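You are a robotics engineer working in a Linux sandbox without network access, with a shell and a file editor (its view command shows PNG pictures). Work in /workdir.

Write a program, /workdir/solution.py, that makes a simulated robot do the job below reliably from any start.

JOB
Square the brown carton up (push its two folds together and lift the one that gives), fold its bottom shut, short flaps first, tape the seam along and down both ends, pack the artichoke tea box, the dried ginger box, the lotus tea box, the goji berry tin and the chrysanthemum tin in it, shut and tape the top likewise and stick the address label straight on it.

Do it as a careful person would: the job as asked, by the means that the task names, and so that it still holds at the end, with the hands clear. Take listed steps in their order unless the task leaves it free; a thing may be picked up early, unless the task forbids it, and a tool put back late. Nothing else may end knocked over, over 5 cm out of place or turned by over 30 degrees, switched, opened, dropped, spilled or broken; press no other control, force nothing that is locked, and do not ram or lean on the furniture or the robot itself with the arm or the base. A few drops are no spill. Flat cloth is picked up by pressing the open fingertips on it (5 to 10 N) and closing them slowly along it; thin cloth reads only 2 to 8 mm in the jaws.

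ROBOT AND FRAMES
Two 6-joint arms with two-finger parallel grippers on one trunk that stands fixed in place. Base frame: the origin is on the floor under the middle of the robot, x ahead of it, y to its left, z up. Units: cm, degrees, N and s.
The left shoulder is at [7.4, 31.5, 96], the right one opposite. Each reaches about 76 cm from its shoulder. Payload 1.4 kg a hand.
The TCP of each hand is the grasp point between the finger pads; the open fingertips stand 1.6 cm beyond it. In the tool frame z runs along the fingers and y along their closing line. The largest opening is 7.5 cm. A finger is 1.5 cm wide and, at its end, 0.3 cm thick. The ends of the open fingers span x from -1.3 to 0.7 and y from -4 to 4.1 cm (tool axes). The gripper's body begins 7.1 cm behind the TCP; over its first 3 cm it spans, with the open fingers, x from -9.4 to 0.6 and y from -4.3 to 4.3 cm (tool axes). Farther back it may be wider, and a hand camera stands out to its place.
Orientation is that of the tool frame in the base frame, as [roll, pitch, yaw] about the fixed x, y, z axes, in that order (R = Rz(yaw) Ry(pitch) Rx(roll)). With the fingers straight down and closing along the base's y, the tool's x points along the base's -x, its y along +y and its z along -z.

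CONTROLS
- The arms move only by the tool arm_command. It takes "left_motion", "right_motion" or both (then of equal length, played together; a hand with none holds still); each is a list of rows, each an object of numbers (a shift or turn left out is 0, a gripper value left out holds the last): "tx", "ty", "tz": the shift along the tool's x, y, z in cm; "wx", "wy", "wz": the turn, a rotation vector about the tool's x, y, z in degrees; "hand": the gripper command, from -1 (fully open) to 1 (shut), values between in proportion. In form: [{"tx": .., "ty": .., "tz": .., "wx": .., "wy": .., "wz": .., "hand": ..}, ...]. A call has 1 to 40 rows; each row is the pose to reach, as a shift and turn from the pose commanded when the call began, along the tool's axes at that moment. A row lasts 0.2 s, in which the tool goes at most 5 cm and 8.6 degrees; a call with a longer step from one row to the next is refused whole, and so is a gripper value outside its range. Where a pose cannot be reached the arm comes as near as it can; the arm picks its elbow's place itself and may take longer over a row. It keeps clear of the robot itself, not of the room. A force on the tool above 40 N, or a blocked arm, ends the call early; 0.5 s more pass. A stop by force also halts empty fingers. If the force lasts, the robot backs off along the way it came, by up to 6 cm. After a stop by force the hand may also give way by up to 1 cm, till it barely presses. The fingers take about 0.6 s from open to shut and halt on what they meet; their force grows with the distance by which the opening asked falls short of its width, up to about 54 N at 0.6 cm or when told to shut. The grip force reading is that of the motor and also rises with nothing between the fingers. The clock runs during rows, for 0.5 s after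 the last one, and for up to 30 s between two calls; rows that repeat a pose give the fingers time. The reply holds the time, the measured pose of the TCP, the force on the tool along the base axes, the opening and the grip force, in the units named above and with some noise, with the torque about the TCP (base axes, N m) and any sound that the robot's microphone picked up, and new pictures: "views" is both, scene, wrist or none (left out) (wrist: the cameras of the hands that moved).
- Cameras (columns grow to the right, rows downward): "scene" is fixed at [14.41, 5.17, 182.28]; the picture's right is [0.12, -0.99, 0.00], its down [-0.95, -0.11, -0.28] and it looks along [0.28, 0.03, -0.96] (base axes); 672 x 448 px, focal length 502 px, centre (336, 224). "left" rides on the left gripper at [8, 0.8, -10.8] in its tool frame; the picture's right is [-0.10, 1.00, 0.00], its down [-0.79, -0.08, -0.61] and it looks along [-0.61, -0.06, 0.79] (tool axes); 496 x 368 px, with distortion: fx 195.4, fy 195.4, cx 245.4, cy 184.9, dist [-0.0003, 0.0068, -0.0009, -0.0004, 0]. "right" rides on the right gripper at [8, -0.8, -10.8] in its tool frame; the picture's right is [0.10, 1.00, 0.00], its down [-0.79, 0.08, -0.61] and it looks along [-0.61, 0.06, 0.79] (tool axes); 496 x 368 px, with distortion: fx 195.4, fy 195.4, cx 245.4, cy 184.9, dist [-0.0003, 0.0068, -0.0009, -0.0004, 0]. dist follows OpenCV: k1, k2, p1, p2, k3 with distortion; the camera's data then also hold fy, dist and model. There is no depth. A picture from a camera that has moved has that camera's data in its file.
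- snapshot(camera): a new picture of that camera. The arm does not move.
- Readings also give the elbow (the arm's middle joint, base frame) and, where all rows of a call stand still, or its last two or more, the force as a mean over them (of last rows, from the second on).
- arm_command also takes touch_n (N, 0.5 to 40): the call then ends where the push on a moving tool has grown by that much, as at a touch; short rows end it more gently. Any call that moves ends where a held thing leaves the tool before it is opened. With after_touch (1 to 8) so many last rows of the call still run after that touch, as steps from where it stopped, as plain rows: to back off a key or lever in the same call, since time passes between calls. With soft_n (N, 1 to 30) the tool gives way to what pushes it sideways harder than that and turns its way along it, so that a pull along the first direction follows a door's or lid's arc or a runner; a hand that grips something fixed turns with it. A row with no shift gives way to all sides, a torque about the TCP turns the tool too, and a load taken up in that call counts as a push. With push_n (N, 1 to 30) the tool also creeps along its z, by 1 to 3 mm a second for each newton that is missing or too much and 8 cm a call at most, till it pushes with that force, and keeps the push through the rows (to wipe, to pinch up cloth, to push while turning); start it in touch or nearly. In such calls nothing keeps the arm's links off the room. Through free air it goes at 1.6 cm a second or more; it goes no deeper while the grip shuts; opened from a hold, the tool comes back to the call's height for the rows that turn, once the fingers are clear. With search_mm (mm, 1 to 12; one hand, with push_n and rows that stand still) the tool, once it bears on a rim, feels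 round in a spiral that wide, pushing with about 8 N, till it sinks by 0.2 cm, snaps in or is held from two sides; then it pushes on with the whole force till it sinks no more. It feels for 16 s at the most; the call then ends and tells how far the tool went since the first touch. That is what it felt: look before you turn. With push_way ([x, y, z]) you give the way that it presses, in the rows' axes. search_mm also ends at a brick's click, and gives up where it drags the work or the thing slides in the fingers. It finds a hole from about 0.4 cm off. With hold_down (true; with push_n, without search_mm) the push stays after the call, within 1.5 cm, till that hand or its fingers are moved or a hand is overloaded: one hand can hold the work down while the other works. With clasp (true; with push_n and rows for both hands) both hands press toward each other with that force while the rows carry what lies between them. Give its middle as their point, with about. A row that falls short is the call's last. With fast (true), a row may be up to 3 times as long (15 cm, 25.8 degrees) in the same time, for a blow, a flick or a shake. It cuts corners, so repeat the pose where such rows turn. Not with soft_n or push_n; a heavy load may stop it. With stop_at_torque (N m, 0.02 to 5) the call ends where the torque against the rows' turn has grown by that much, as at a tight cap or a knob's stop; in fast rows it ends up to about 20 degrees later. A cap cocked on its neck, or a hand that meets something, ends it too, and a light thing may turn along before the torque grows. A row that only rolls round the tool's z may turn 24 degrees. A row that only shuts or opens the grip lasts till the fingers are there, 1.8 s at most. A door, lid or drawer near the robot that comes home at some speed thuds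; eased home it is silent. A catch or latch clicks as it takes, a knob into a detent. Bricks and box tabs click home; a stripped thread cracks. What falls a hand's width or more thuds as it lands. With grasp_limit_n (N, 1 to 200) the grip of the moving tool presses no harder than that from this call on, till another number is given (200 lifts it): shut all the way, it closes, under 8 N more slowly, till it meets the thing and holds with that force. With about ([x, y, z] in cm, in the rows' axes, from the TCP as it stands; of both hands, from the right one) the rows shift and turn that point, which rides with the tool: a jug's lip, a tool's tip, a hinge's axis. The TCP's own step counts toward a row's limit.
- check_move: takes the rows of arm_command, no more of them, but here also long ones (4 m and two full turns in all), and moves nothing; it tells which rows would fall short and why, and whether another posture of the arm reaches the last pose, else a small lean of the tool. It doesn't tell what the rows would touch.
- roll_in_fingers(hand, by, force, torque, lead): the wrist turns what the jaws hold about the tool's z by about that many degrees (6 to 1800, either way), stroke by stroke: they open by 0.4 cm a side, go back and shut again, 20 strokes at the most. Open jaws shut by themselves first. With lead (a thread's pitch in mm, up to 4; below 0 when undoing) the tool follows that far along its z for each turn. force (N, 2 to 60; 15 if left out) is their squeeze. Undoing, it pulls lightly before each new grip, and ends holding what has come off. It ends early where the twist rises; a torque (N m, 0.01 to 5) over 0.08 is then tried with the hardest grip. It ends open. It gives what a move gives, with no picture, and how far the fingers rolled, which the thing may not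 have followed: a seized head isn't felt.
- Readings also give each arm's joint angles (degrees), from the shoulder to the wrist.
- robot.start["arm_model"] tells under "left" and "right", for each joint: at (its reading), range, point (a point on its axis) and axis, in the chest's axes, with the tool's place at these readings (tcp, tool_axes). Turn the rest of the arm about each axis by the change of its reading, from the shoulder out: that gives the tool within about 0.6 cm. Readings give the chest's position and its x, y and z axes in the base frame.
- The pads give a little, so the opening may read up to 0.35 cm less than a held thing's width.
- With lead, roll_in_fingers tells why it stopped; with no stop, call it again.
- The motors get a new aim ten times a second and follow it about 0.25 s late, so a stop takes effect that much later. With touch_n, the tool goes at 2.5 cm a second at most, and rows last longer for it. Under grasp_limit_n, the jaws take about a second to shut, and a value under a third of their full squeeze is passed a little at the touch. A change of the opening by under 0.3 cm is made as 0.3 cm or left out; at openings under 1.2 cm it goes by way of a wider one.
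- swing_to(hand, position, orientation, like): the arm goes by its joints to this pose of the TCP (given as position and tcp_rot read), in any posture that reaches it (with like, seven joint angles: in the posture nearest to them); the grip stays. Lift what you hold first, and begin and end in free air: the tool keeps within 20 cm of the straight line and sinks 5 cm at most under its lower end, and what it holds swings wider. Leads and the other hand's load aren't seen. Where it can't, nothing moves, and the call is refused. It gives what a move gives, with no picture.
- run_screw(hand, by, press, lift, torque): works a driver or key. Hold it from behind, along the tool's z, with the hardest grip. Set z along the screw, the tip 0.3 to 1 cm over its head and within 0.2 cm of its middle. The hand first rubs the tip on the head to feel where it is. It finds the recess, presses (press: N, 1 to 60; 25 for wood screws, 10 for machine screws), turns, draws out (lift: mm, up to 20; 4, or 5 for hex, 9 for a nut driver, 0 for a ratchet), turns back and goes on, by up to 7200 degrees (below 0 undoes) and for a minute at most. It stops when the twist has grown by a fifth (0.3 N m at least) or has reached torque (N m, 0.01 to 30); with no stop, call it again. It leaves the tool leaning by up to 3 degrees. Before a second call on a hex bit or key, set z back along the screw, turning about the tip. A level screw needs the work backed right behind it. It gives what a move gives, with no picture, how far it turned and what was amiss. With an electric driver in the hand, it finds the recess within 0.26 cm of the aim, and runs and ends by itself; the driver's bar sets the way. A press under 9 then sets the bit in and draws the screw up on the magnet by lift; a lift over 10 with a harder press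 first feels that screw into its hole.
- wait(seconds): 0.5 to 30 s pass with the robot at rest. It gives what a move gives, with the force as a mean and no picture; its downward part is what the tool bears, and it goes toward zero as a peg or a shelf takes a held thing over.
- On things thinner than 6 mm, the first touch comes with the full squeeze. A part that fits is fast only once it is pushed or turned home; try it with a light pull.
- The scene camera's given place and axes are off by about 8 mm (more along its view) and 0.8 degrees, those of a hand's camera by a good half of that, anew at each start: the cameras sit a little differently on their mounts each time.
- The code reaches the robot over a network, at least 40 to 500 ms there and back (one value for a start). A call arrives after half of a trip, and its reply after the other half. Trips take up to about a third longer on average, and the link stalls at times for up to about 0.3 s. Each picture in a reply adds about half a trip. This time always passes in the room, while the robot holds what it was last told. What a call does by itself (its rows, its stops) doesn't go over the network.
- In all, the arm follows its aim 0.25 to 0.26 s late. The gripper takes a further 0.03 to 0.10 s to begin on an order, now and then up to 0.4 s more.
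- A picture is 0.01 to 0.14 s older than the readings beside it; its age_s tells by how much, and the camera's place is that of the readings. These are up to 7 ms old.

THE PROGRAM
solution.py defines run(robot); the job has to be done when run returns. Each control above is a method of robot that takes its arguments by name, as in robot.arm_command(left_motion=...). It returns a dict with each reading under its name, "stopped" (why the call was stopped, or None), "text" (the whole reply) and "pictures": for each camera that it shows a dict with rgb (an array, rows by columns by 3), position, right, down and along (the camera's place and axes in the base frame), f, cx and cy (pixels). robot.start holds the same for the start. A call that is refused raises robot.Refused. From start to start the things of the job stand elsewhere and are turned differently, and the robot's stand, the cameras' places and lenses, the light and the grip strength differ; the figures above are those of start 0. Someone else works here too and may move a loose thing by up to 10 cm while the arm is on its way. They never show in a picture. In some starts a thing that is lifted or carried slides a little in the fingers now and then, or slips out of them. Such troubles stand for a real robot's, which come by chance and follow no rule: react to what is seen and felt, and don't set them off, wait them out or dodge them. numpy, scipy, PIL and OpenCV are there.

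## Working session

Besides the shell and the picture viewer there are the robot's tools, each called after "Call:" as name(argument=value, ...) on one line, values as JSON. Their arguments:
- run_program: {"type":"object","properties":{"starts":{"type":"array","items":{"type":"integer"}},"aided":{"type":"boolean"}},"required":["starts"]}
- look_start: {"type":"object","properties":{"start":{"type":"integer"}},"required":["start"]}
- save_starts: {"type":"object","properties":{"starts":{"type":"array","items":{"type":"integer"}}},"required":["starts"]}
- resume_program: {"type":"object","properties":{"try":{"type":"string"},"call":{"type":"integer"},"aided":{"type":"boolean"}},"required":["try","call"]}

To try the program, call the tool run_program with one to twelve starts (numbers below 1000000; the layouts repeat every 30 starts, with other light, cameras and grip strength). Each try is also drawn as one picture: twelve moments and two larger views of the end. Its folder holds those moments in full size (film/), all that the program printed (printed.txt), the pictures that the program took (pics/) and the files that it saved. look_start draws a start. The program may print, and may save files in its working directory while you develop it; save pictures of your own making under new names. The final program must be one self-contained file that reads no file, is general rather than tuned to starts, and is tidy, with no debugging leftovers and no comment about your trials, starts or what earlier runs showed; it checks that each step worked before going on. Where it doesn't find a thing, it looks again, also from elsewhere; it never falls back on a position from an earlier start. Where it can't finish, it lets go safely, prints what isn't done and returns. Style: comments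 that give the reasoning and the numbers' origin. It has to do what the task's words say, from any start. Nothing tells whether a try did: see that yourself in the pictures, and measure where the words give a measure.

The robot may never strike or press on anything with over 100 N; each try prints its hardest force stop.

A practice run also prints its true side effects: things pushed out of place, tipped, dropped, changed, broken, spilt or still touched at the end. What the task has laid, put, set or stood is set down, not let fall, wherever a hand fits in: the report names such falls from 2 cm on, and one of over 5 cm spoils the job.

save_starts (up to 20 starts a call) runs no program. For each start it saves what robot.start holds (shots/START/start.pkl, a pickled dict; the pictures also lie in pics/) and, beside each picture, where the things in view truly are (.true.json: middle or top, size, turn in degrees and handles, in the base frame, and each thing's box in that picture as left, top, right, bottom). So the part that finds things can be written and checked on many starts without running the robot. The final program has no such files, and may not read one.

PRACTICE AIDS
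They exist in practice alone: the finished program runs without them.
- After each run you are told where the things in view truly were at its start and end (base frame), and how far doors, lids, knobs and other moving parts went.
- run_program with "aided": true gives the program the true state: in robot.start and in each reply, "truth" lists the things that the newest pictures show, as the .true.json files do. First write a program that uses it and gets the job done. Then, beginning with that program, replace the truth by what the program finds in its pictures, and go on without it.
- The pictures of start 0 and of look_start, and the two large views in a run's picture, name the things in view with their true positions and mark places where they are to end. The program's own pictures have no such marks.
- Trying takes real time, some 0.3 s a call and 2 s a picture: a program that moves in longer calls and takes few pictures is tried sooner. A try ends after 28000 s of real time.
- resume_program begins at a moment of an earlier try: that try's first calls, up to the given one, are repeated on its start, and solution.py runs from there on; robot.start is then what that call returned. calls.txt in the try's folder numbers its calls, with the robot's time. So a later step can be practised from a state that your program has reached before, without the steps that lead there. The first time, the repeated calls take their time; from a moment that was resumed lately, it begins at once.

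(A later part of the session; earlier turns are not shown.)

Call:
run_program(starts=[29,59,89,119,149,179,209,239,269,299,329,359], aided=true)

```text
start 29: the program crashed; ended at 8 s after 4 calls; force stops 0; side effects: none; picture: runs/009_start29/film.png
truly, at the start (base frame, cm): brown carton middle [46.8, 1.0, 74.2], turned -90.0 degrees; artichoke tea box middle [65.0, 31.5, 76.8], turned -90.0 degrees; brown carton inside top [42.3, 1.0, 81.8], turned -90.0 degrees; dried ginger box middle [57.6, 31.5, 76.8], turned -90.0 degrees; lotus tea box middle [50.2, 31.5, 76.8], turned -90.0 degrees; goji berry tin middle [62.8, 20.7, 76.8], turned -90.0 degrees; chrysanthemum tin middle [52.8, 20.7, 76.8], turned -90.0 degrees; address label middle [57.7, -31.5, 81.5], turned -90.0 degrees; brown carton right bottom flap middle [38.3, -17.5, 74.4], turned to -0.0 degrees (shut 90.0, open 0.0); brown carton back bottom flap middle [37.9, -14.0, 75.1], turned to 0.0 degrees (shut 90.0, open 0.0); label feeder middle [60.3, -31.5, 77.7], turned -90.0 degrees; red tape gun middle [39.3, 29.0, 76.9], turned -90.0 degrees; brown carton back wall middle [46.8, -14.0, 75.1], turned to 178.0 degrees (shut 90.0, open 0.0); water cooler cool paddle middle [64.3, 59.5, 80.1], turned to -0.0 degrees (shut 0.0, open 22.0); water cooler cold paddle middle [64.3, 70.5, 80.1], turned to -0.0 degrees (shut 0.0, open 22.0); brown carton back top flap middle [55.7, -14.0, 75.1], turned to 0.0 degrees (shut 90.0, open 0.0)
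truly, at the end (base frame, cm): brown carton middle [46.8, 1.0, 74.2], turned -90.0 degrees; artichoke tea box middle [65.0, 31.5, 76.8], turned -90.0 degrees; brown carton inside top [42.3, 1.0, 81.8], turned -90.0 degrees; dried ginger box middle [57.6, 31.5, 76.8], turned -90.0 degrees; lotus tea box middle [50.2, 31.5, 76.8], turned -90.0 degrees; goji berry tin middle [62.8, 20.7, 76.8], turned -90.0 degrees; chrysanthemum tin middle [52.8, 20.7, 76.8], turned -90.0 degrees; address label middle [57.7, -31.5, 81.5], turned -90.0 degrees; red tape gun middle [39.3, 29.0, 76.9], turned -90.0 degrees; brown carton left bottom flap middle [38.3, 4.5, 74.8], turned to 0.0 degrees (shut 90.0, open 0.0); brown carton front bottom flap middle [37.9, 1.0, 74.2], turned to 0.0 degrees (shut 90.0, open 0.0); brown carton left wall middle [46.8, 4.5, 74.8], turned to 2.0 degrees (shut 90.0, open 0.0); herb order board middle [57.8, 26.5, 74.4], turned -90.0 degrees; brown carton left top flap middle [55.3, 4.5, 74.8], turned to 0.0 degrees (shut 90.0, open 0.0); brown carton front top flap middle [55.7, 1.0, 74.2], turned to 0.0 degrees (shut 90.0, open 0.0); brown carton back bottom flap middle [37.9, -14.0, 75.1], turned to 0.0 degrees (shut 90.0, open 0.0)
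truly, parts that move: brown carton right bottom flap turns from 90 (shut) to 0 (open) degrees: -0 at the start, -0 to -0 on the way, -0 at the end; brown carton back bottom flap turns from 90 (shut) to 0 (open) degrees: 0 at the start, 0 to 0 on the way, 0 at the end; brown carton back wall turns from 90 (shut) to 0 (open) degrees: 178 at the start, 178 to 178 on the way, 178 at the end; water cooler cool paddle turns from 0 (shut) to 22 (open) degrees: -0 at the start, -0 to -0 on the way, -0 at the end; water cooler cold paddle turns from 0 (shut) to 22 (open) degrees: -0 at the start, -0 to -0 on the way, -0 at the end; brown carton back top flap turns from 90 (shut) to 0 (open) degrees: 0 at the start, 0 to 0 on the way, 0 at the end; brown carton left bottom flap turns from 90 (shut) to 0 (open) degrees: 0 at the start, 0 to 0 on the way, 0 at the end; brown carton front bottom flap turns from 90 (shut) to 0 (open) degrees: 0 at the start, 0 to 0 on the way, 0 at the end
Traceback (most recent call last):
  File "solution.py", line 385, in run
    if V < 4: EG(x, *[(0, -1, -19.5), (15, -1, -19.5), (0, -0.2, -23.5), (0, -0.2, -19.5)][V])
              ~~^^^^^^^^^^^^^^^^^^^^^^^^^^^^^^^^^^^^^^^^^^^^^^^^^^^^^^^^^^^^^^^^^^^^^^^^^^^^^^
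  File "solution.py", line 334, in EG
    x.move(left=hand(G0), speed=8); x.show('at', ['left'], gun())
                                    ~~~~~~^^^^^^^^^^^^^^^^^^^^^^^
  File "solution.py", line 281, in show
    if hasattr(s.robot, 'mark'): s.robot.mark(tag)
                                 ~~~~~~~~~~~~^^^^^
TypeError: Robot.__getattr__.<locals>.call() takes 0 positional arguments but 1 was given

start 59: the program crashed; ended at 9 s after 4 calls; force stops 0; side effects: none; picture: runs/009_start59/film.png
truly, at the start (base frame, cm): brown carton middle [46.8, 1.0, 74.2], turned -90.0 degrees; artichoke tea box middle [65.0, 31.5, 76.8], turned -90.0 degrees; brown carton inside top [42.3, 1.0, 81.8], turned -90.0 degrees; dried ginger box middle [57.6, 31.5, 76.8], turned -90.0 degrees; lotus tea box middle [50.2, 31.5, 76.8], turned -90.0 degrees; goji berry tin middle [62.8, 20.7, 76.8], turned -90.0 degrees; chrysanthemum tin middle [52.8, 20.7, 76.8], turned -90.0 degrees; address label middle [57.7, -31.5, 81.5], turned -90.0 degrees; brown carton front bottom flap middle [37.9, 1.0, 74.2], turned to 0.0 degrees (shut 90.0, open 0.0); brown carton left bottom flap middle [38.3, 4.5, 74.8], turned to 0.0 degrees (shut 90.0, open 0.0); brown carton back bottom flap middle [37.9, -14.0, 75.1], turned to 0.0 degrees (shut 90.0, open 0.0); brown carton left wall middle [46.8, 4.5, 74.8], turned to 2.0 degrees (shut 90.0, open 0.0); brown carton back wall middle [46.8, -14.0, 75.1], turned to 178.0 degrees (shut 90.0, open 0.0); brown carton left top flap middle [55.3, 4.5, 74.8], turned to 0.0 degrees (shut 90.0, open 0.0); brown carton front top flap middle [55.7, 1.0, 74.2], turned to 0.0 degrees (shut 90.0, open 0.0); red tape gun middle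 [39.3, 29.0, 76.9], turned -90.0 degrees
truly, at the end (base frame, cm): brown carton middle [46.8, 1.0, 74.2], turned -90.0 degrees; artichoke tea box middle [65.0, 31.5, 76.8], turned -90.0 degrees; dried ginger box middle [57.6, 31.5, 76.8], turned -90.0 degrees; lotus tea box middle [50.2, 31.5, 76.8], turned -90.0 degrees; goji berry tin middle [62.8, 20.7, 76.8], turned -90.0 degrees; chrysanthemum tin middle [52.8, 20.7, 76.8], turned -90.0 degrees; address label middle [57.7, -31.5, 81.5], turned -90.0 degrees; red tape gun middle [39.3, 29.0, 76.9], turned -90.0 degrees; brown carton left bottom flap middle [38.3, 4.5, 74.8], turned to 0.0 degrees (shut 90.0, open 0.0); brown carton front bottom flap middle [37.9, 1.0, 74.2], turned to 0.0 degrees (shut 90.0, open 0.0); brown carton left wall middle [46.8, 4.5, 74.8], turned to 2.0 degrees (shut 90.0, open 0.0); herb order board middle [57.8, 26.5, 74.4], turned -90.0 degrees; brown carton left top flap middle [55.3, 4.5, 74.8], turned to 0.0 degrees (shut 90.0, open 0.0); brown carton front top flap middle [55.7, 1.0, 74.2], turned to 0.0 degrees (shut 90.0, open 0.0); brown carton back bottom flap middle [37.9, -14.0, 75.1], turned to 0.0 degrees (shut 90.0, open 0.0); brown carton back wall middle [46.8, -14.0, 75.1], turned to 178.0 degrees (shut 90.0, open 0.0)
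truly, parts that move: brown carton front bottom flap turns from 90 (shut) to 0 (open) degrees: 0 at the start, 0 to 0 on the way, 0 at the end; brown carton left bottom flap turns from 90 (shut) to 0 (open) degrees: 0 at the start, 0 to 0 on the way, 0 at the end; brown carton back bottom flap turns from 90 (shut) to 0 (open) degrees: 0 at the start, 0 to 0 on the way, 0 at the end; brown carton left wall turns from 90 (shut) to 0 (open) degrees: 2 at the start, 2 to 2 on the way, 2 at the end; brown carton back wall turns from 90 (shut) to 0 (open) degrees: 178 at the start, 178 to 178 on the way, 178 at the end; brown carton left top flap turns from 90 (shut) to 0 (open) degrees: 0 at the start, 0 to 0 on the way, 0 at the end; brown carton front top flap turns from 90 (shut) to 0 (open) degrees: 0 at the start, 0 to 0 on the way, 0 at the end; water cooler cool paddle turns from 0 (shut) to 22 (open) degrees: -0 at the start, -0 to -0 on the way, -0 at the end
Traceback (most recent call last):
  File "solution.py", line 385, in run
    if V < 4: EG(x, *[(0, -1, -19.5), (15, -1, -19.5), (0, -0.2, -23.5), (0, -0.2, -19.5)][V])
              ~~^^^^^^^^^^^^^^^^^^^^^^^^^^^^^^^^^^^^^^^^^^^^^^^^^^^^^^^^^^^^^^^^^^^^^^^^^^^^^^
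  File "solution.py", line 334, in EG
    x.move(left=hand(G0), speed=8); x.show('at', ['left'], gun())
                                    ~~~~~~^^^^^^^^^^^^^^^^^^^^^^^
  File "solution.py", line 281, in show
    if hasattr(s.robot, 'mark'): s.robot.mark(tag)
                                 ~~~~~~~~~~~~^^^^^
TypeError: Robot.__getattr__.<locals>.call() takes 0 positional arguments but 1 was given

start 89: the program crashed; ended at 10 s after 4 calls; force stops 0; side effects: none; picture: runs/009_start89/film.png
truly, at the start (base frame, cm): brown carton middle [46.8, 1.0, 74.2], turned -90.0 degrees; artichoke tea box middle [65.0, 31.5, 76.8], turned -90.0 degrees; brown carton inside top [42.3, 1.0, 81.8], turned -90.0 degrees; dried ginger box middle [57.6, 31.5, 76.8], turned -90.0 degrees; lotus tea box middle [50.2, 31.5, 76.8], turned -90.0 degrees; goji berry tin middle [62.8, 20.7, 76.8], turned -90.0 degrees; chrysanthemum tin middle [52.8, 20.7, 76.8], turned -90.0 degrees; address label middle [57.7, -31.5, 81.5], turned -90.0 degrees; brown carton front bottom flap middle [37.9, 1.0, 74.2], turned to 0.0 degrees (shut 90.0, open 0.0); brown carton left bottom flap middle [38.3, 4.5, 74.8], turned to 0.0 degrees (shut 90.0, open 0.0); brown carton back bottom flap middle [37.9, -14.0, 75.1], turned to 0.0 degrees (shut 90.0, open 0.0); brown carton left wall middle [46.8, 4.5, 74.8], turned to 2.0 degrees (shut 90.0, open 0.0); brown carton back wall middle [46.8, -14.0, 75.1], turned to 178.0 degrees (shut 90.0, open 0.0); red tape gun middle [39.3, 29.0, 76.9], turned -90.0 degrees; brown carton left top flap middle [55.3, 4.5, 74.8], turned to 0.0 degrees (shut 90.0, open 0.0); brown carton front top flap middle [55.7, 1.0, 74.2], turned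 to 0.0 degrees (shut 90.0, open 0.0)
truly, at the end (base frame, cm): brown carton middle [46.8, 1.0, 74.2], turned -90.0 degrees; artichoke tea box middle [65.0, 31.5, 76.8], turned -90.0 degrees; brown carton inside top [42.3, 1.0, 81.8], turned -90.0 degrees; dried ginger box middle [57.6, 31.5, 76.8], turned -90.0 degrees; lotus tea box middle [50.2, 31.5, 76.8], turned -90.0 degrees; goji berry tin middle [62.8, 20.7, 76.8], turned -90.0 degrees; chrysanthemum tin middle [52.8, 20.7, 76.8], turned -90.0 degrees; address label middle [57.7, -31.5, 81.5], turned -90.0 degrees; brown carton left bottom flap middle [38.3, 4.5, 74.8], turned to 0.0 degrees (shut 90.0, open 0.0); red tape gun middle [39.3, 29.0, 76.9], turned -90.0 degrees; brown carton front bottom flap middle [37.9, 1.0, 74.2], turned to 0.0 degrees (shut 90.0, open 0.0); brown carton left wall middle [46.8, 4.5, 74.8], turned to 2.0 degrees (shut 90.0, open 0.0); brown carton left top flap middle [55.3, 4.5, 74.8], turned to 0.0 degrees (shut 90.0, open 0.0); herb order board middle [57.8, 26.5, 74.4], turned -90.0 degrees; brown carton front top flap middle [55.7, 1.0, 74.2], turned to 0.0 degrees (shut 90.0, open 0.0); brown carton back bottom flap middle [37.9, -14.0, 75.1], turned to 0.0 degrees (shut 90.0, open 0.0)
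truly, parts that move: brown carton front bottom flap turns from 90 (shut) to 0 (open) degrees: 0 at the start, 0 to 0 on the way, 0 at the end; brown carton left bottom flap turns from 90 (shut) to 0 (open) degrees: 0 at the start, 0 to 0 on the way, 0 at the end; brown carton back bottom flap turns from 90 (shut) to 0 (open) degrees: 0 at the start, 0 to 0 on the way, 0 at the end; brown carton left wall turns from 90 (shut) to 0 (open) degrees: 2 at the start, 2 to 2 on the way, 2 at the end; brown carton back wall turns from 90 (shut) to 0 (open) degrees: 178 at the start, 178 to 178 on the way, 178 at the end; brown carton left top flap turns from 90 (shut) to 0 (open) degrees: 0 at the start, 0 to 0 on the way, 0 at the end; brown carton front top flap turns from 90 (shut) to 0 (open) degrees: 0 at the start, 0 to 0 on the way, 0 at the end; water cooler cool paddle turns from 0 (shut) to 22 (open) degrees: -0 at the start, -0 to -0 on the way, -0 at the end
Traceback (most recent call last):
  File "solution.py", line 385, in run
    if V < 4: EG(x, *[(0, -1, -19.5), (15, -1, -19.5), (0, -0.2, -23.5), (0, -0.2, -19.5)][V])
              ~~^^^^^^^^^^^^^^^^^^^^^^^^^^^^^^^^^^^^^^^^^^^^^^^^^^^^^^^^^^^^^^^^^^^^^^^^^^^^^^
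  File "solution.py", line 334, in EG
    x.move(left=hand(G0), speed=8); x.show('at', ['left'], gun())
                                    ~~~~~~^^^^^^^^^^^^^^^^^^^^^^^
  File "solution.py", line 281, in show
    if hasattr(s.robot, 'mark'): s.robot.mark(tag)
                                 ~~~~~~~~~~~~^^^^^
TypeError: Robot.__getattr__.<locals>.call() takes 0 positional arguments but 1 was given

start 119: the program crashed; ended at 8 s after 4 calls; force stops 0; side effects: none; picture: runs/009_start119/film.png
truly, at the start (base frame, cm): artichoke tea box middle [65.0, 31.5, 76.8], turned -90.0 degrees; brown carton inside top [42.3, 1.0, 81.8], turned -90.0 degrees; dried ginger box middle [57.6, 31.5, 76.8], turned -90.0 degrees; lotus tea box middle [50.2, 31.5, 76.8], turned -90.0 degrees; goji berry tin middle [62.8, 20.7, 76.8], turned -90.0 degrees; chrysanthemum tin middle [52.8, 20.7, 76.8], turned -90.0 degrees; address label middle [57.7, -31.5, 81.5], turned -90.0 degrees; red tape gun middle [39.3, 29.0, 76.9], turned -90.0 degrees; brown carton left bottom flap middle [38.3, 4.5, 74.8], turned to 0.0 degrees (shut 90.0, open 0.0); brown carton right bottom flap middle [38.3, -17.5, 74.4], turned to -0.0 degrees (shut 90.0, open 0.0); brown carton front bottom flap middle [37.9, 1.0, 74.2], turned to 0.0 degrees (shut 90.0, open 0.0); brown carton left wall middle [46.8, 4.5, 74.8], turned to 2.0 degrees (shut 90.0, open 0.0); brown carton back bottom flap middle [37.9, -14.0, 75.1], turned to 0.0 degrees (shut 90.0, open 0.0); herb order board middle [57.8, 26.5, 74.4], turned -90.0 degrees; label feeder middle [60.3, -31.5, 77.7], turned -90.0 degrees; brown carton back wall middle [46.8, -14.0, 75.1], turned to 178.0 degrees (shut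 90.0, open 0.0)
truly, at the end (base frame, cm): artichoke tea box middle [65.0, 31.5, 76.8], turned -90.0 degrees; brown carton inside top [42.3, 1.0, 81.8], turned -90.0 degrees; dried ginger box middle [57.6, 31.5, 76.8], turned -90.0 degrees; lotus tea box middle [50.2, 31.5, 76.8], turned -90.0 degrees; goji berry tin middle [62.8, 20.7, 76.8], turned -90.0 degrees; chrysanthemum tin middle [52.8, 20.7, 76.8], turned -90.0 degrees; address label middle [57.7, -31.5, 81.5], turned -90.0 degrees; red tape gun middle [39.3, 29.0, 76.9], turned -90.0 degrees; brown carton left bottom flap middle [38.3, 4.5, 74.8], turned to 0.0 degrees (shut 90.0, open 0.0); brown carton front bottom flap middle [37.9, 1.0, 74.2], turned to 0.0 degrees (shut 90.0, open 0.0); brown carton left wall middle [46.8, 4.5, 74.8], turned to 2.0 degrees (shut 90.0, open 0.0); herb order board middle [57.8, 26.5, 74.4], turned -90.0 degrees; brown carton left top flap middle [55.3, 4.5, 74.8], turned to 0.0 degrees (shut 90.0, open 0.0); brown carton front top flap middle [55.7, 1.0, 74.2], turned to 0.0 degrees (shut 90.0, open 0.0); brown carton back bottom flap middle [37.9, -14.0, 75.1], turned to 0.0 degrees (shut 90.0, open 0.0); brown carton back wall middle [46.8, -14.0, 75.1], turned to 178.0 degrees (shut 90.0, open 0.0)
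truly, parts that move: brown carton left bottom flap turns from 90 (shut) to 0 (open) degrees: 0 at the start, 0 to 0 on the way, 0 at the end; brown carton right bottom flap turns from 90 (shut) to 0 (open) degrees: -0 at the start, -0 to -0 on the way, -0 at the end; brown carton front bottom flap turns from 90 (shut) to 0 (open) degrees: 0 at the start, 0 to 0 on the way, 0 at the end; brown carton left wall turns from 90 (shut) to 0 (open) degrees: 2 at the start, 2 to 2 on the way, 2 at the end; brown carton back bottom flap turns from 90 (shut) to 0 (open) degrees: 0 at the start, 0 to 0 on the way, 0 at the end; brown carton back wall turns from 90 (shut) to 0 (open) degrees: 178 at the start, 178 to 178 on the way, 178 at the end; brown carton left top flap turns from 90 (shut) to 0 (open) degrees: 0 at the start, 0 to 0 on the way, 0 at the end; brown carton front top flap turns from 90 (shut) to 0 (open) degrees: 0 at the start, 0 to 0 on the way, 0 at the end
Traceback (most recent call last):
  File "solution.py", line 385, in run
    if V < 4: EG(x, *[(0, -1, -19.5), (15, -1, -19.5), (0, -0.2, -23.5), (0, -0.2, -19.5)][V])
              ~~^^^^^^^^^^^^^^^^^^^^^^^^^^^^^^^^^^^^^^^^^^^^^^^^^^^^^^^^^^^^^^^^^^^^^^^^^^^^^^
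  File "solution.py", line 334, in EG
    x.move(left=hand(G0), speed=8); x.show('at', ['left'], gun())
                                    ~~~~~~^^^^^^^^^^^^^^^^^^^^^^^
  File "solution.py", line 281, in show
    if hasattr(s.robot, 'mark'): s.robot.mark(tag)
                                 ~~~~~~~~~~~~^^^^^
TypeError: Robot.__getattr__.<locals>.call() takes 0 positional arguments but 1 was given

start 149: the program crashed; ended at 16 s after 9 calls; force stops 0; side effects: none; picture: runs/009_start149/film.png
truly, at the start (base frame, cm): brown carton middle [46.8, 1.0, 74.2], turned -90.0 degrees; artichoke tea box middle [65.0, 31.5, 76.8], turned -90.0 degrees; brown carton inside top [42.3, 1.0, 81.8], turned -90.0 degrees; dried ginger box middle [57.6, 31.5, 76.8], turned -90.0 degrees; lotus tea box middle [50.2, 31.5, 76.8], turned -90.0 degrees; goji berry tin middle [62.8, 20.7, 76.8], turned -90.0 degrees; chrysanthemum tin middle [52.8, 20.7, 76.8], turned -90.0 degrees; address label middle [57.7, -31.5, 81.5], turned -90.0 degrees; brown carton front bottom flap middle [37.9, 1.0, 74.2], turned to 0.0 degrees (shut 90.0, open 0.0); brown carton left bottom flap middle [38.3, 4.5, 74.8], turned to 0.0 degrees (shut 90.0, open 0.0); brown carton back bottom flap middle [37.9, -14.0, 75.1], turned to 0.0 degrees (shut 90.0, open 0.0); brown carton left wall middle [46.8, 4.5, 74.8], turned to 2.0 degrees (shut 90.0, open 0.0); brown carton back wall middle [46.8, -14.0, 75.1], turned to 178.0 degrees (shut 90.0, open 0.0); brown carton left top flap middle [55.3, 4.5, 74.8], turned to 0.0 degrees (shut 90.0, open 0.0); brown carton front top flap middle [55.7, 1.0, 74.2], turned to 0.0 degrees (shut 90.0, open 0.0); red tape gun middle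 [39.3, 29.0, 76.9], turned -90.0 degrees
truly, at the end (base frame, cm): brown carton middle [46.9, 3.1, 74.2], turned -91.0 degrees; artichoke tea box middle [65.0, 31.5, 76.8], turned -90.0 degrees; brown carton inside top [42.4, 3.2, 81.9], turned -91.0 degrees; dried ginger box middle [57.6, 31.5, 76.8], turned -90.0 degrees; lotus tea box middle [50.2, 31.5, 76.8], turned -90.0 degrees; goji berry tin middle [62.8, 20.7, 76.8], turned -90.0 degrees; chrysanthemum tin middle [52.8, 20.7, 76.8], turned -90.0 degrees; address label middle [57.7, -31.5, 81.5], turned -90.0 degrees; brown carton left wall middle [47.0, 6.6, 74.8], turned to 2.0 degrees (shut 90.0, open 0.0); brown carton left bottom flap middle [38.5, 6.8, 74.8], turned to 0.0 degrees (shut 90.0, open 0.0); brown carton right wall middle [46.5, -15.4, 74.4], turned to 2.0 degrees (shut 90.0, open 0.0); brown carton front bottom flap middle [38.0, 3.3, 74.2], turned to -0.0 degrees (shut 90.0, open 0.0); brown carton right bottom flap middle [38.0, -15.2, 74.4], turned to -0.0 degrees (shut 90.0, open 0.0); brown carton left top flap middle [55.5, 6.4, 74.8], turned to 0.0 degrees (shut 90.0, open 0.0); brown carton back wall middle [46.6, -11.9, 75.1], turned to 178.0 degrees (shut 90.0, open 0.0); brown carton front top flap middle [55.8, 2.9, 74.2], turned to -0.0 degrees (shut 90.0, open 0.0)
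truly, parts that move: brown carton front bottom flap turns from 90 (shut) to 0 (open) degrees: 0 at the start, 0 to 0 on the way, -0 at the end; brown carton left bottom flap turns from 90 (shut) to 0 (open) degrees: 0 at the start, 0 to 0 on the way, 0 at the end; brown carton back bottom flap turns from 90 (shut) to 0 (open) degrees: 0 at the start, 0 to 0 on the way, 0 at the end; brown carton left wall turns from 90 (shut) to 0 (open) degrees: 2 at the start, 2 to 2 on the way, 2 at the end; brown carton back wall turns from 90 (shut) to 0 (open) degrees: 178 at the start, 178 to 178 on the way, 178 at the end; brown carton left top flap turns from 90 (shut) to 0 (open) degrees: 0 at the start, 0 to 0 on the way, 0 at the end; brown carton front top flap turns from 90 (shut) to 0 (open) degrees: 0 at the start, 0 to 0 on the way, -0 at the end; brown carton right wall turns from 90 (shut) to 0 (open) degrees: 2 at the start, 2 to 2 on the way, 2 at the end
Traceback (most recent call last):
  File "solution.py", line 386, in run
    elif V < 10: ES(x, S[V - 4])
                 ~~^^^^^^^^^^^^^
  File "solution.py", line 378, in ES
    r = squaring(x, tries)
  File "solution.py", line 307, in squaring
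    x.move(left=L(A, 2), right=R(C, 2), speed=3); x.move(left=L(A, 6), right=R(C, 6), speed=6); x.show('f6')
                                                                                                ~~~~~~^^^^^^
  File "solution.py", line 281, in show
    if hasattr(s.robot, 'mark'): s.robot.mark(tag)
                                 ~~~~~~~~~~~~^^^^^
TypeError: Robot.__getattr__.<locals>.call() takes 0 positional arguments but 1 was given

start 179: the program crashed; ended at 14 s after 9 calls; force stops 0; side effects: hp box is still touched; hp box back is still touched; hp box left is still touched; picture: runs/009_start179/film.png
truly, at the start (base frame, cm): brown carton middle [46.8, 1.0, 74.2], turned -90.0 degrees; artichoke tea box middle [65.0, 31.5, 76.8], turned -90.0 degrees; brown carton inside top [42.3, 1.0, 81.8], turned -90.0 degrees; dried ginger box middle [57.6, 31.5, 76.8], turned -90.0 degrees; lotus tea box middle [50.2, 31.5, 76.8], turned -90.0 degrees; goji berry tin middle [62.8, 20.7, 76.8], turned -90.0 degrees; chrysanthemum tin middle [52.8, 20.7, 76.8], turned -90.0 degrees; address label middle [57.7, -31.5, 81.5], turned -90.0 degrees; brown carton right bottom flap middle [38.3, -17.5, 74.4], turned to -0.0 degrees (shut 90.0, open 0.0); red tape gun middle [39.3, 29.0, 76.9], turned -90.0 degrees; brown carton back bottom flap middle [37.9, -14.0, 75.1], turned to 0.0 degrees (shut 90.0, open 0.0); label feeder middle [60.3, -31.5, 77.7], turned -90.0 degrees; brown carton back wall middle [46.8, -14.0, 75.1], turned to 178.0 degrees (shut 90.0, open 0.0)
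truly, at the end (base frame, cm): brown carton middle [46.8, 1.1, 74.2], turned -90.0 degrees; artichoke tea box middle [65.0, 31.5, 76.8], turned -90.0 degrees; brown carton inside top [42.4, 1.1, 81.8], turned -90.0 degrees; dried ginger box middle [57.6, 31.5, 76.8], turned -90.0 degrees; lotus tea box middle [50.2, 31.5, 76.8], turned -90.0 degrees; goji berry tin middle [62.8, 20.7, 76.8], turned -90.0 degrees; chrysanthemum tin middle [52.8, 20.7, 76.8], turned -90.0 degrees; address label middle [57.7, -31.5, 81.5], turned -90.0 degrees; brown carton left wall middle [46.8, 4.6, 74.8], turned to 2.0 degrees (shut 90.0, open 0.0); brown carton right wall middle [46.8, -17.4, 74.4], turned to 2.0 degrees (shut 90.0, open 0.0); brown carton right bottom flap middle [38.3, -17.4, 74.4], turned to -0.0 degrees (shut 90.0, open 0.0); brown carton left bottom flap middle [38.4, 4.6, 74.8], turned to 0.0 degrees (shut 90.0, open 0.0); brown carton back wall middle [46.8, -13.9, 75.1], turned to 178.0 degrees (shut 90.0, open 0.0); brown carton left top flap middle [55.3, 4.6, 74.8], turned to 0.0 degrees (shut 90.0, open 0.0); brown carton back bottom flap middle [37.9, -13.9, 75.1], turned to 0.0 degrees (shut 90.0, open 0.0); brown carton front bottom flap middle [38.0, 1.1, 74.2], turned to 0.0 degrees (shut 90.0, open 0.0)
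truly, parts that move: brown carton right bottom flap turns from 90 (shut) to 0 (open) degrees: -0 at the start, -0 to -0 on the way, -0 at the end; brown carton back bottom flap turns from 90 (shut) to 0 (open) degrees: 0 at the start, 0 to 0 on the way, 0 at the end; brown carton back wall turns from 90 (shut) to 0 (open) degrees: 178 at the start, 178 to 178 on the way, 178 at the end; brown carton left bottom flap turns from 90 (shut) to 0 (open) degrees: 0 at the start, 0 to 0 on the way, 0 at the end; brown carton left wall turns from 90 (shut) to 0 (open) degrees: 2 at the start, 2 to 2 on the way, 2 at the end; brown carton left top flap turns from 90 (shut) to 0 (open) degrees: 0 at the start, 0 to 0 on the way, 0 at the end; brown carton front bottom flap turns from 90 (shut) to 0 (open) degrees: 0 at the start, 0 to 0 on the way, 0 at the end; brown carton right wall turns from 90 (shut) to 0 (open) degrees: 2 at the start, 2 to 2 on the way, 2 at the end
Traceback (most recent call last):
  File "solution.py", line 386, in run
    elif V < 10: ES(x, S[V - 4])
                 ~~^^^^^^^^^^^^^
  File "solution.py", line 378, in ES
    r = squaring(x, tries)
  File "solution.py", line 307, in squaring
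    x.move(left=L(A, 2), right=R(C, 2), speed=3); x.move(left=L(A, 6), right=R(C, 6), speed=6); x.show('f6')
                                                                                                ~~~~~~^^^^^^
  File "solution.py", line 281, in show
    if hasattr(s.robot, 'mark'): s.robot.mark(tag)
                                 ~~~~~~~~~~~~^^^^^
TypeError: Robot.__getattr__.<locals>.call() takes 0 positional arguments but 1 was given

start 209: the program crashed; ended at 13 s after 9 calls; force stops 0; side effects: hp box right is still touched; hp box left is still touched; picture: runs/009_start209/film.png
truly, at the start (base frame, cm): brown carton middle [46.8, 1.0, 74.2], turned -90.0 degrees; artichoke tea box middle [65.0, 31.5, 76.8], turned -90.0 degrees; brown carton inside top [42.3, 1.0, 81.8], turned -90.0 degrees; dried ginger box middle [57.6, 31.5, 76.8], turned -90.0 degrees; lotus tea box middle [50.2, 31.5, 76.8], turned -90.0 degrees; goji berry tin middle [62.8, 20.7, 76.8], turned -90.0 degrees; chrysanthemum tin middle [52.8, 20.7, 76.8], turned -90.0 degrees; address label middle [57.7, -31.5, 81.5], turned -90.0 degrees; brown carton front bottom flap middle [37.9, 1.0, 74.2], turned to 0.0 degrees (shut 90.0, open 0.0); brown carton left bottom flap middle [38.3, 4.5, 74.8], turned to 0.0 degrees (shut 90.0, open 0.0); brown carton back bottom flap middle [37.9, -14.0, 75.1], turned to 0.0 degrees (shut 90.0, open 0.0); brown carton left wall middle [46.8, 4.5, 74.8], turned to 2.0 degrees (shut 90.0, open 0.0); brown carton back wall middle [46.8, -14.0, 75.1], turned to 178.0 degrees (shut 90.0, open 0.0); brown carton left top flap middle [55.3, 4.5, 74.8], turned to 0.0 degrees (shut 90.0, open 0.0); brown carton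 front top flap middle [55.7, 1.0, 74.2], turned to 0.0 degrees (shut 90.0, open 0.0); brown carton back top flap middle [55.7, -14.0, 75.1], turned to 0.0 degrees (shut 90.0, open 0.0)
truly, at the end (base frame, cm): brown carton middle [46.8, 1.1, 74.2], turned -90.0 degrees; artichoke tea box middle [65.0, 31.5, 76.8], turned -90.0 degrees; brown carton inside top [42.3, 1.1, 81.9], turned -90.0 degrees; dried ginger box middle [57.6, 31.5, 76.8], turned -90.0 degrees; lotus tea box middle [50.2, 31.5, 76.8], turned -90.0 degrees; goji berry tin middle [62.8, 20.7, 76.8], turned -90.0 degrees; chrysanthemum tin middle [52.8, 20.7, 76.8], turned -90.0 degrees; address label middle [57.7, -31.5, 81.5], turned -90.0 degrees; brown carton right wall middle [46.7, -17.4, 74.4], turned to 2.0 degrees (shut 90.0, open 0.0); brown carton left wall middle [46.8, 4.6, 74.8], turned to 2.0 degrees (shut 90.0, open 0.0); brown carton right bottom flap middle [38.2, -17.3, 74.4], turned to -0.0 degrees (shut 90.0, open 0.0); brown carton left bottom flap middle [38.3, 4.7, 74.8], turned to 0.0 degrees (shut 90.0, open 0.0); brown carton back wall middle [46.7, -13.9, 75.1], turned to 178.0 degrees (shut 90.0, open 0.0); brown carton left top flap middle [55.3, 4.6, 74.8], turned to 0.0 degrees (shut 90.0, open 0.0); brown carton back bottom flap middle [37.8, -13.8, 75.1], turned to 0.0 degrees (shut 90.0, open 0.0); brown carton front bottom flap middle [37.9, 1.2, 74.2], turned to 0.0 degrees (shut 90.0, open 0.0)
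truly, parts that move: brown carton front bottom flap turns from 90 (shut) to 0 (open) degrees: 0 at the start, 0 to 0 on the way, 0 at the end; brown carton left bottom flap turns from 90 (shut) to 0 (open) degrees: 0 at the start, 0 to 0 on the way, 0 at the end; brown carton back bottom flap turns from 90 (shut) to 0 (open) degrees: 0 at the start, 0 to 0 on the way, 0 at the end; brown carton left wall turns from 90 (shut) to 0 (open) degrees: 2 at the start, 2 to 2 on the way, 2 at the end; brown carton back wall turns from 90 (shut) to 0 (open) degrees: 178 at the start, 178 to 178 on the way, 178 at the end; brown carton left top flap turns from 90 (shut) to 0 (open) degrees: 0 at the start, 0 to 0 on the way, 0 at the end; brown carton front top flap turns from 90 (shut) to 0 (open) degrees: 0 at the start, 0 to 0 on the way, 0 at the end; brown carton back top flap turns from 90 (shut) to 0 (open) degrees: 0 at the start, 0 to 0 on the way, 0 at the end
Traceback (most recent call last):
  File "solution.py", line 386, in run
    elif V < 10: ES(x, S[V - 4])
                 ~~^^^^^^^^^^^^^
  File "solution.py", line 378, in ES
    r = squaring(x, tries)
  File "solution.py", line 307, in squaring
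    x.move(left=L(A, 2), right=R(C, 2), speed=3); x.move(left=L(A, 6), right=R(C, 6), speed=6); x.show('f6')
                                                                                                ~~~~~~^^^^^^
  File "solution.py", line 281, in show
    if hasattr(s.robot, 'mark'): s.robot.mark(tag)
                                 ~~~~~~~~~~~~^^^^^
TypeError: Robot.__getattr__.<locals>.call() takes 0 positional arguments but 1 was given

start 239: the program crashed; ended at 13 s after 9 calls; force stops 0; side effects: hp box back is still touched; picture: runs/009_start239/film.png
truly, at the start (base frame, cm): brown carton middle [46.8, 1.0, 74.2], turned -90.0 degrees; artichoke tea box middle [65.0, 31.5, 76.8], turned -90.0 degrees; brown carton inside top [42.3, 1.0, 81.8], turned -90.0 degrees; dried ginger box middle [57.6, 31.5, 76.8], turned -90.0 degrees; lotus tea box middle [50.2, 31.5, 76.8], turned -90.0 degrees; goji berry tin middle [62.8, 20.7, 76.8], turned -90.0 degrees; chrysanthemum tin middle [52.8, 20.7, 76.8], turned -90.0 degrees; address label middle [57.7, -31.5, 81.5], turned -90.0 degrees; brown carton front bottom flap middle [37.9, 1.0, 74.2], turned to 0.0 degrees (shut 90.0, open 0.0); brown carton left bottom flap middle [38.3, 4.5, 74.8], turned to 0.0 degrees (shut 90.0, open 0.0); brown carton back bottom flap middle [37.9, -14.0, 75.1], turned to 0.0 degrees (shut 90.0, open 0.0); brown carton right bottom flap middle [38.3, -17.5, 74.4], turned to -0.0 degrees (shut 90.0, open 0.0); brown carton left wall middle [46.8, 4.5, 74.8], turned to 2.0 degrees (shut 90.0, open 0.0); brown carton back wall middle [46.8, -14.0, 75.1], turned to 178.0 degrees (shut 90.0, open 0.0); brown carton right wall middle [46.8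, -17.5, 74.4], turned to 2.0 degrees (shut 90.0, open 0.0); brown carton left top flap middle [55.3, 4.5, 74.8], turned to 0.0 degrees (shut 90.0, open 0.0)
truly, at the end (base frame, cm): brown carton middle [47.1, 2.5, 74.2], turned -92.0 degrees; artichoke tea box middle [65.0, 31.5, 76.8], turned -90.0 degrees; brown carton inside top [42.7, 2.7, 81.8], turned -92.0 degrees; dried ginger box middle [57.6, 31.5, 76.8], turned -90.0 degrees; lotus tea box middle [50.2, 31.5, 76.8], turned -90.0 degrees; goji berry tin middle [62.8, 20.7, 76.8], turned -90.0 degrees; chrysanthemum tin middle [52.8, 20.7, 76.8], turned -90.0 degrees; address label middle [57.7, -31.5, 81.5], turned -90.0 degrees; brown carton left wall middle [47.3, 6.0, 74.8], turned to 2.0 degrees (shut 90.0, open 0.0); brown carton left bottom flap middle [38.8, 6.3, 74.8], turned to 0.0 degrees (shut 90.0, open 0.0); brown carton right wall middle [46.5, -16.0, 74.4], turned to 2.0 degrees (shut 90.0, open 0.0); brown carton right bottom flap middle [38.0, -15.7, 74.4], turned to -0.0 degrees (shut 90.0, open 0.0); brown carton back wall middle [46.6, -12.5, 75.1], turned to 178.0 degrees (shut 90.0, open 0.0); brown carton left top flap middle [55.8, 5.7, 74.8], turned to 0.0 degrees (shut 90.0, open 0.0); brown carton back bottom flap middle [37.7, -12.2, 75.1], turned to 0.0 degrees (shut 90.0, open 0.0); brown carton front top flap middle [56.0, 2.2, 74.2], turned to 0.0 degrees (shut 90.0, open 0.0)
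truly, parts that move: brown carton front bottom flap turns from 90 (shut) to 0 (open) degrees: 0 at the start, 0 to 0 on the way, 0 at the end; brown carton left bottom flap turns from 90 (shut) to 0 (open) degrees: 0 at the start, 0 to 0 on the way, 0 at the end; brown carton back bottom flap turns from 90 (shut) to 0 (open) degrees: 0 at the start, 0 to 0 on the way, 0 at the end; brown carton right bottom flap turns from 90 (shut) to 0 (open) degrees: -0 at the start, -0 to -0 on the way, -0 at the end; brown carton left wall turns from 90 (shut) to 0 (open) degrees: 2 at the start, 2 to 2 on the way, 2 at the end; brown carton back wall turns from 90 (shut) to 0 (open) degrees: 178 at the start, 178 to 178 on the way, 178 at the end; brown carton right wall turns from 90 (shut) to 0 (open) degrees: 2 at the start, 2 to 2 on the way, 2 at the end; brown carton left top flap turns from 90 (shut) to 0 (open) degrees: 0 at the start, 0 to 0 on the way, 0 at the end
Traceback (most recent call last):
  File "solution.py", line 386, in run
    elif V < 10: ES(x, S[V - 4])
                 ~~^^^^^^^^^^^^^
  File "solution.py", line 378, in ES
    r = squaring(x, tries)
  File "solution.py", line 307, in squaring
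    x.move(left=L(A, 2), right=R(C, 2), speed=3); x.move(left=L(A, 6), right=R(C, 6), speed=6); x.show('f6')
                                                                                                ~~~~~~^^^^^^
  File "solution.py", line 281, in show
    if hasattr(s.robot, 'mark'): s.robot.mark(tag)
                                 ~~~~~~~~~~~~^^^^^
TypeError: Robot.__getattr__.<locals>.call() takes 0 positional arguments but 1 was given

start 269: the program crashed; ended at 14 s after 9 calls; force stops 0; side effects: none; picture: runs/009_start269/film.png
truly, at the start (base frame, cm): brown carton middle [46.8, 1.0, 74.2], turned -90.0 degrees; artichoke tea box middle [65.0, 31.5, 76.8], turned -90.0 degrees; brown carton inside top [42.3, 1.0, 81.8], turned -90.0 degrees; dried ginger box middle [57.6, 31.5, 76.8], turned -90.0 degrees; lotus tea box middle [50.2, 31.5, 76.8], turned -90.0 degrees; goji berry tin middle [62.8, 20.7, 76.8], turned -90.0 degrees; chrysanthemum tin middle [52.8, 20.7, 76.8], turned -90.0 degrees; address label middle [57.7, -31.5, 81.5], turned -90.0 degrees; brown carton back bottom flap middle [37.9, -14.0, 75.1], turned to 0.0 degrees (shut 90.0, open 0.0); brown carton front bottom flap middle [37.9, 1.0, 74.2], turned to 0.0 degrees (shut 90.0, open 0.0); brown carton left bottom flap middle [38.3, 4.5, 74.8], turned to 0.0 degrees (shut 90.0, open 0.0); brown carton right bottom flap middle [38.3, -17.5, 74.4], turned to -0.0 degrees (shut 90.0, open 0.0); brown carton back wall middle [46.8, -14.0, 75.1], turned to 178.0 degrees (shut 90.0, open 0.0); brown carton left wall middle [46.8, 4.5, 74.8], turned to 2.0 degrees (shut 90.0, open 0.0); red tape gun middle [39.3, 29.0, 76.9], turned -90.0 degrees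; brown carton back top flap middle [55.7, -14.0, 75.1], turned to 0.0 degrees (shut 90.0, open 0.0)
truly, at the end (base frame, cm): brown carton middle [47.0, 1.7, 74.2], turned -91.0 degrees; artichoke tea box middle [65.0, 31.5, 76.8], turned -90.0 degrees; brown carton inside top [42.6, 1.8, 81.8], turned -91.0 degrees; dried ginger box middle [57.6, 31.5, 76.8], turned -90.0 degrees; lotus tea box middle [50.2, 31.5, 76.8], turned -90.0 degrees; goji berry tin middle [62.8, 20.7, 76.8], turned -90.0 degrees; chrysanthemum tin middle [52.8, 20.7, 76.8], turned -90.0 degrees; address label middle [57.7, -31.5, 81.5], turned -90.0 degrees; brown carton left wall middle [47.1, 5.2, 74.8], turned to 2.0 degrees (shut 90.0, open 0.0); brown carton left bottom flap middle [38.6, 5.3, 74.8], turned to 0.0 degrees (shut 90.0, open 0.0); brown carton right wall middle [46.6, -16.9, 74.4], turned to 2.0 degrees (shut 90.0, open 0.0); brown carton right bottom flap middle [38.1, -16.7, 74.4], turned to -0.0 degrees (shut 90.0, open 0.0); brown carton front bottom flap middle [38.1, 1.8, 74.2], turned to 0.0 degrees (shut 90.0, open 0.0); brown carton back wall middle [46.7, -13.3, 75.1], turned to 178.0 degrees (shut 90.0, open 0.0); brown carton left top flap middle [55.6, 5.0, 74.8], turned to 0.0 degrees (shut 90.0, open 0.0); brown carton back bottom flap middle [37.8, -13.1, 75.1], turned to 0.0 degrees (shut 90.0, open 0.0)
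truly, parts that move: brown carton back bottom flap turns from 90 (shut) to 0 (open) degrees: 0 at the start, 0 to 0 on the way, 0 at the end; brown carton front bottom flap turns from 90 (shut) to 0 (open) degrees: 0 at the start, 0 to 0 on the way, 0 at the end; brown carton left bottom flap turns from 90 (shut) to 0 (open) degrees: 0 at the start, 0 to 0 on the way, 0 at the end; brown carton right bottom flap turns from 90 (shut) to 0 (open) degrees: -0 at the start, -0 to -0 on the way, -0 at the end; brown carton back wall turns from 90 (shut) to 0 (open) degrees: 178 at the start, 178 to 178 on the way, 178 at the end; brown carton left wall turns from 90 (shut) to 0 (open) degrees: 2 at the start, 2 to 2 on the way, 2 at the end; brown carton back top flap turns from 90 (shut) to 0 (open) degrees: 0 at the start, 0 to 0 on the way, 0 at the end; brown carton left top flap turns from 90 (shut) to 0 (open) degrees: 0 at the start, 0 to 0 on the way, 0 at the end
Traceback (most recent call last):
  File "solution.py", line 386, in run
    elif V < 10: ES(x, S[V - 4])
                 ~~^^^^^^^^^^^^^
  File "solution.py", line 378, in ES
    r = squaring(x, tries)
  File "solution.py", line 307, in squaring
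    x.move(left=L(A, 2), right=R(C, 2), speed=3); x.move(left=L(A, 6), right=R(C, 6), speed=6); x.show('f6')
                                                                                                ~~~~~~^^^^^^
  File "solution.py", line 281, in show
    if hasattr(s.robot, 'mark'): s.robot.mark(tag)
                                 ~~~~~~~~~~~~^^^^^
TypeError: Robot.__getattr__.<locals>.call() takes 0 positional arguments but 1 was given

start 299: the program crashed; ended at 14 s after 9 calls; force stops 0; side effects: hp box back is still touched; hp box left is still touched; picture: runs/009_start299/film.png
truly, at the start (base frame, cm): artichoke tea box middle [65.0, 31.5, 76.8], turned -90.0 degrees; brown carton inside top [42.3, 1.0, 81.8], turned -90.0 degrees; dried ginger box middle [57.6, 31.5, 76.8], turned -90.0 degrees; lotus tea box middle [50.2, 31.5, 76.8], turned -90.0 degrees; goji berry tin middle [62.8, 20.7, 76.8], turned -90.0 degrees; chrysanthemum tin middle [52.8, 20.7, 76.8], turned -90.0 degrees; address label middle [57.7, -31.5, 81.5], turned -90.0 degrees; red tape gun middle [39.3, 29.0, 76.9], turned -90.0 degrees; brown carton front bottom flap middle [37.9, 1.0, 74.2], turned to 0.0 degrees (shut 90.0, open 0.0); brown carton left bottom flap middle [38.3, 4.5, 74.8], turned to 0.0 degrees (shut 90.0, open 0.0); brown carton back bottom flap middle [37.9, -14.0, 75.1], turned to 0.0 degrees (shut 90.0, open 0.0); brown carton left wall middle [46.8, 4.5, 74.8], turned to 2.0 degrees (shut 90.0, open 0.0); brown carton back wall middle [46.8, -14.0, 75.1], turned to 178.0 degrees (shut 90.0, open 0.0); herb order board middle [57.8, 26.5, 74.4], turned -90.0 degrees; brown carton left top flap middle [55.3, 4.5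, 74.8], turned to 0.0 degrees (shut 90.0, open 0.0); brown carton front top flap middle [55.7, 1.0, 74.2], turned to 0.0 degrees (shut 90.0, open 0.0)
truly, at the end (base frame, cm): artichoke tea box middle [65.0, 31.5, 76.8], turned -90.0 degrees; brown carton inside top [42.3, 1.2, 81.9], turned -90.0 degrees; dried ginger box middle [57.6, 31.5, 76.8], turned -90.0 degrees; lotus tea box middle [50.2, 31.5, 76.8], turned -90.0 degrees; goji berry tin middle [62.8, 20.7, 76.8], turned -90.0 degrees; chrysanthemum tin middle [52.8, 20.7, 76.8], turned -90.0 degrees; address label middle [57.7, -31.5, 81.5], turned -90.0 degrees; brown carton left wall middle [46.8, 4.7, 74.8], turned to 2.0 degrees (shut 90.0, open 0.0); brown carton left bottom flap middle [38.3, 4.7, 74.8], turned to 0.0 degrees (shut 90.0, open 0.0); brown carton right bottom flap middle [38.3, -17.3, 74.4], turned to -0.0 degrees (shut 90.0, open 0.0); brown carton back wall middle [46.8, -13.8, 75.1], turned to 178.0 degrees (shut 90.0, open 0.0); brown carton left top flap middle [55.3, 4.7, 74.8], turned to 0.0 degrees (shut 90.0, open 0.0); brown carton front bottom flap middle [37.9, 1.2, 74.2], turned to 0.0 degrees (shut 90.0, open 0.0); brown carton back bottom flap middle [37.9, -13.8, 75.1], turned to 0.0 degrees (shut 90.0, open 0.0); red tape gun middle [39.3, 29.0, 76.9], turned -90.0 degrees; brown carton front top flap middle [55.7, 1.2, 74.2], turned to 0.0 degrees (shut 90.0, open 0.0)
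truly, parts that move: brown carton front bottom flap turns from 90 (shut) to 0 (open) degrees: 0 at the start, 0 to 0 on the way, 0 at the end; brown carton left bottom flap turns from 90 (shut) to 0 (open) degrees: 0 at the start, 0 to 0 on the way, 0 at the end; brown carton back bottom flap turns from 90 (shut) to 0 (open) degrees: 0 at the start, 0 to 0 on the way, 0 at the end; brown carton left wall turns from 90 (shut) to 0 (open) degrees: 2 at the start, 2 to 2 on the way, 2 at the end; brown carton back wall turns from 90 (shut) to 0 (open) degrees: 178 at the start, 178 to 178 on the way, 178 at the end; brown carton left top flap turns from 90 (shut) to 0 (open) degrees: 0 at the start, 0 to 0 on the way, 0 at the end; brown carton front top flap turns from 90 (shut) to 0 (open) degrees: 0 at the start, 0 to 0 on the way, 0 at the end; brown carton back top flap turns from 90 (shut) to 0 (open) degrees: 0 at the start, 0 to 0 on the way, 0 at the end
Traceback (most recent call last):
  File "solution.py", line 386, in run
    elif V < 10: ES(x, S[V - 4])
                 ~~^^^^^^^^^^^^^
  File "solution.py", line 378, in ES
    r = squaring(x, tries)
  File "solution.py", line 307, in squaring
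    x.move(left=L(A, 2), right=R(C, 2), speed=3); x.move(left=L(A, 6), right=R(C, 6), speed=6); x.show('f6')
                                                                                                ~~~~~~^^^^^^
  File "solution.py", line 281, in show
    if hasattr(s.robot, 'mark'): s.robot.mark(tag)
                                 ~~~~~~~~~~~~^^^^^
TypeError: Robot.__getattr__.<locals>.call() takes 0 positional arguments but 1 was given

start 329: the program crashed; ended at 10 s after 7 calls; force stops 0; side effects: none; picture: runs/009_start329/film.png
truly, at the start (base frame, cm): brown carton middle [46.8, 1.0, 74.2], turned -90.0 degrees; artichoke tea box middle [65.0, 31.5, 76.8], turned -90.0 degrees; brown carton inside top [42.3, 1.0, 81.8], turned -90.0 degrees; dried ginger box middle [57.6, 31.5, 76.8], turned -90.0 degrees; lotus tea box middle [50.2, 31.5, 76.8], turned -90.0 degrees; goji berry tin middle [62.8, 20.7, 76.8], turned -90.0 degrees; chrysanthemum tin middle [52.8, 20.7, 76.8], turned -90.0 degrees; address label middle [57.7, -31.5, 81.5], turned -90.0 degrees; brown carton right bottom flap middle [38.3, -17.5, 74.4], turned to -0.0 degrees (shut 90.0, open 0.0); brown carton back bottom flap middle [37.9, -14.0, 75.1], turned to 0.0 degrees (shut 90.0, open 0.0); label feeder middle [60.3, -31.5, 77.7], turned -90.0 degrees; red tape gun middle [39.3, 29.0, 76.9], turned -90.0 degrees; brown carton back wall middle [46.8, -14.0, 75.1], turned to 178.0 degrees (shut 90.0, open 0.0); brown carton back top flap middle [55.7, -14.0, 75.1], turned to 0.0 degrees (shut 90.0, open 0.0)
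truly, at the end (base frame, cm): artichoke tea box middle [65.0, 31.5, 76.8], turned -90.0 degrees; brown carton inside top [42.3, 1.0, 81.8], turned -90.0 degrees; dried ginger box middle [57.6, 31.5, 76.8], turned -90.0 degrees; lotus tea box middle [50.2, 31.5, 76.8], turned -90.0 degrees; goji berry tin middle [62.8, 20.7, 76.8], turned -90.0 degrees; chrysanthemum tin middle [52.8, 20.7, 76.8], turned -90.0 degrees; address label middle [57.7, -31.5, 81.5], turned -90.0 degrees; label feeder middle [60.3, -31.5, 77.7], turned -90.0 degrees; brown carton back wall middle [46.8, -14.0, 75.1], turned to 178.0 degrees (shut 90.0, open 0.0); brown carton left wall middle [46.8, 4.5, 74.8], turned to 2.0 degrees (shut 90.0, open 0.0); brown carton front bottom flap middle [37.9, 1.0, 74.2], turned to 0.0 degrees (shut 90.0, open 0.0); brown carton back bottom flap middle [37.9, -14.0, 75.1], turned to 0.0 degrees (shut 90.0, open 0.0); brown carton front top flap middle [55.7, 1.0, 74.2], turned to 0.0 degrees (shut 90.0, open 0.0); brown carton back top flap middle [55.7, -14.0, 75.1], turned to 0.0 degrees (shut 90.0, open 0.0); brown carton left bottom flap middle [38.3, 4.5, 74.8], turned to 0.0 degrees (shut 90.0, open 0.0); brown carton left top flap middle [55.3, 4.5, 74.8], turned to 0.0 degrees (shut 90.0, open 0.0)
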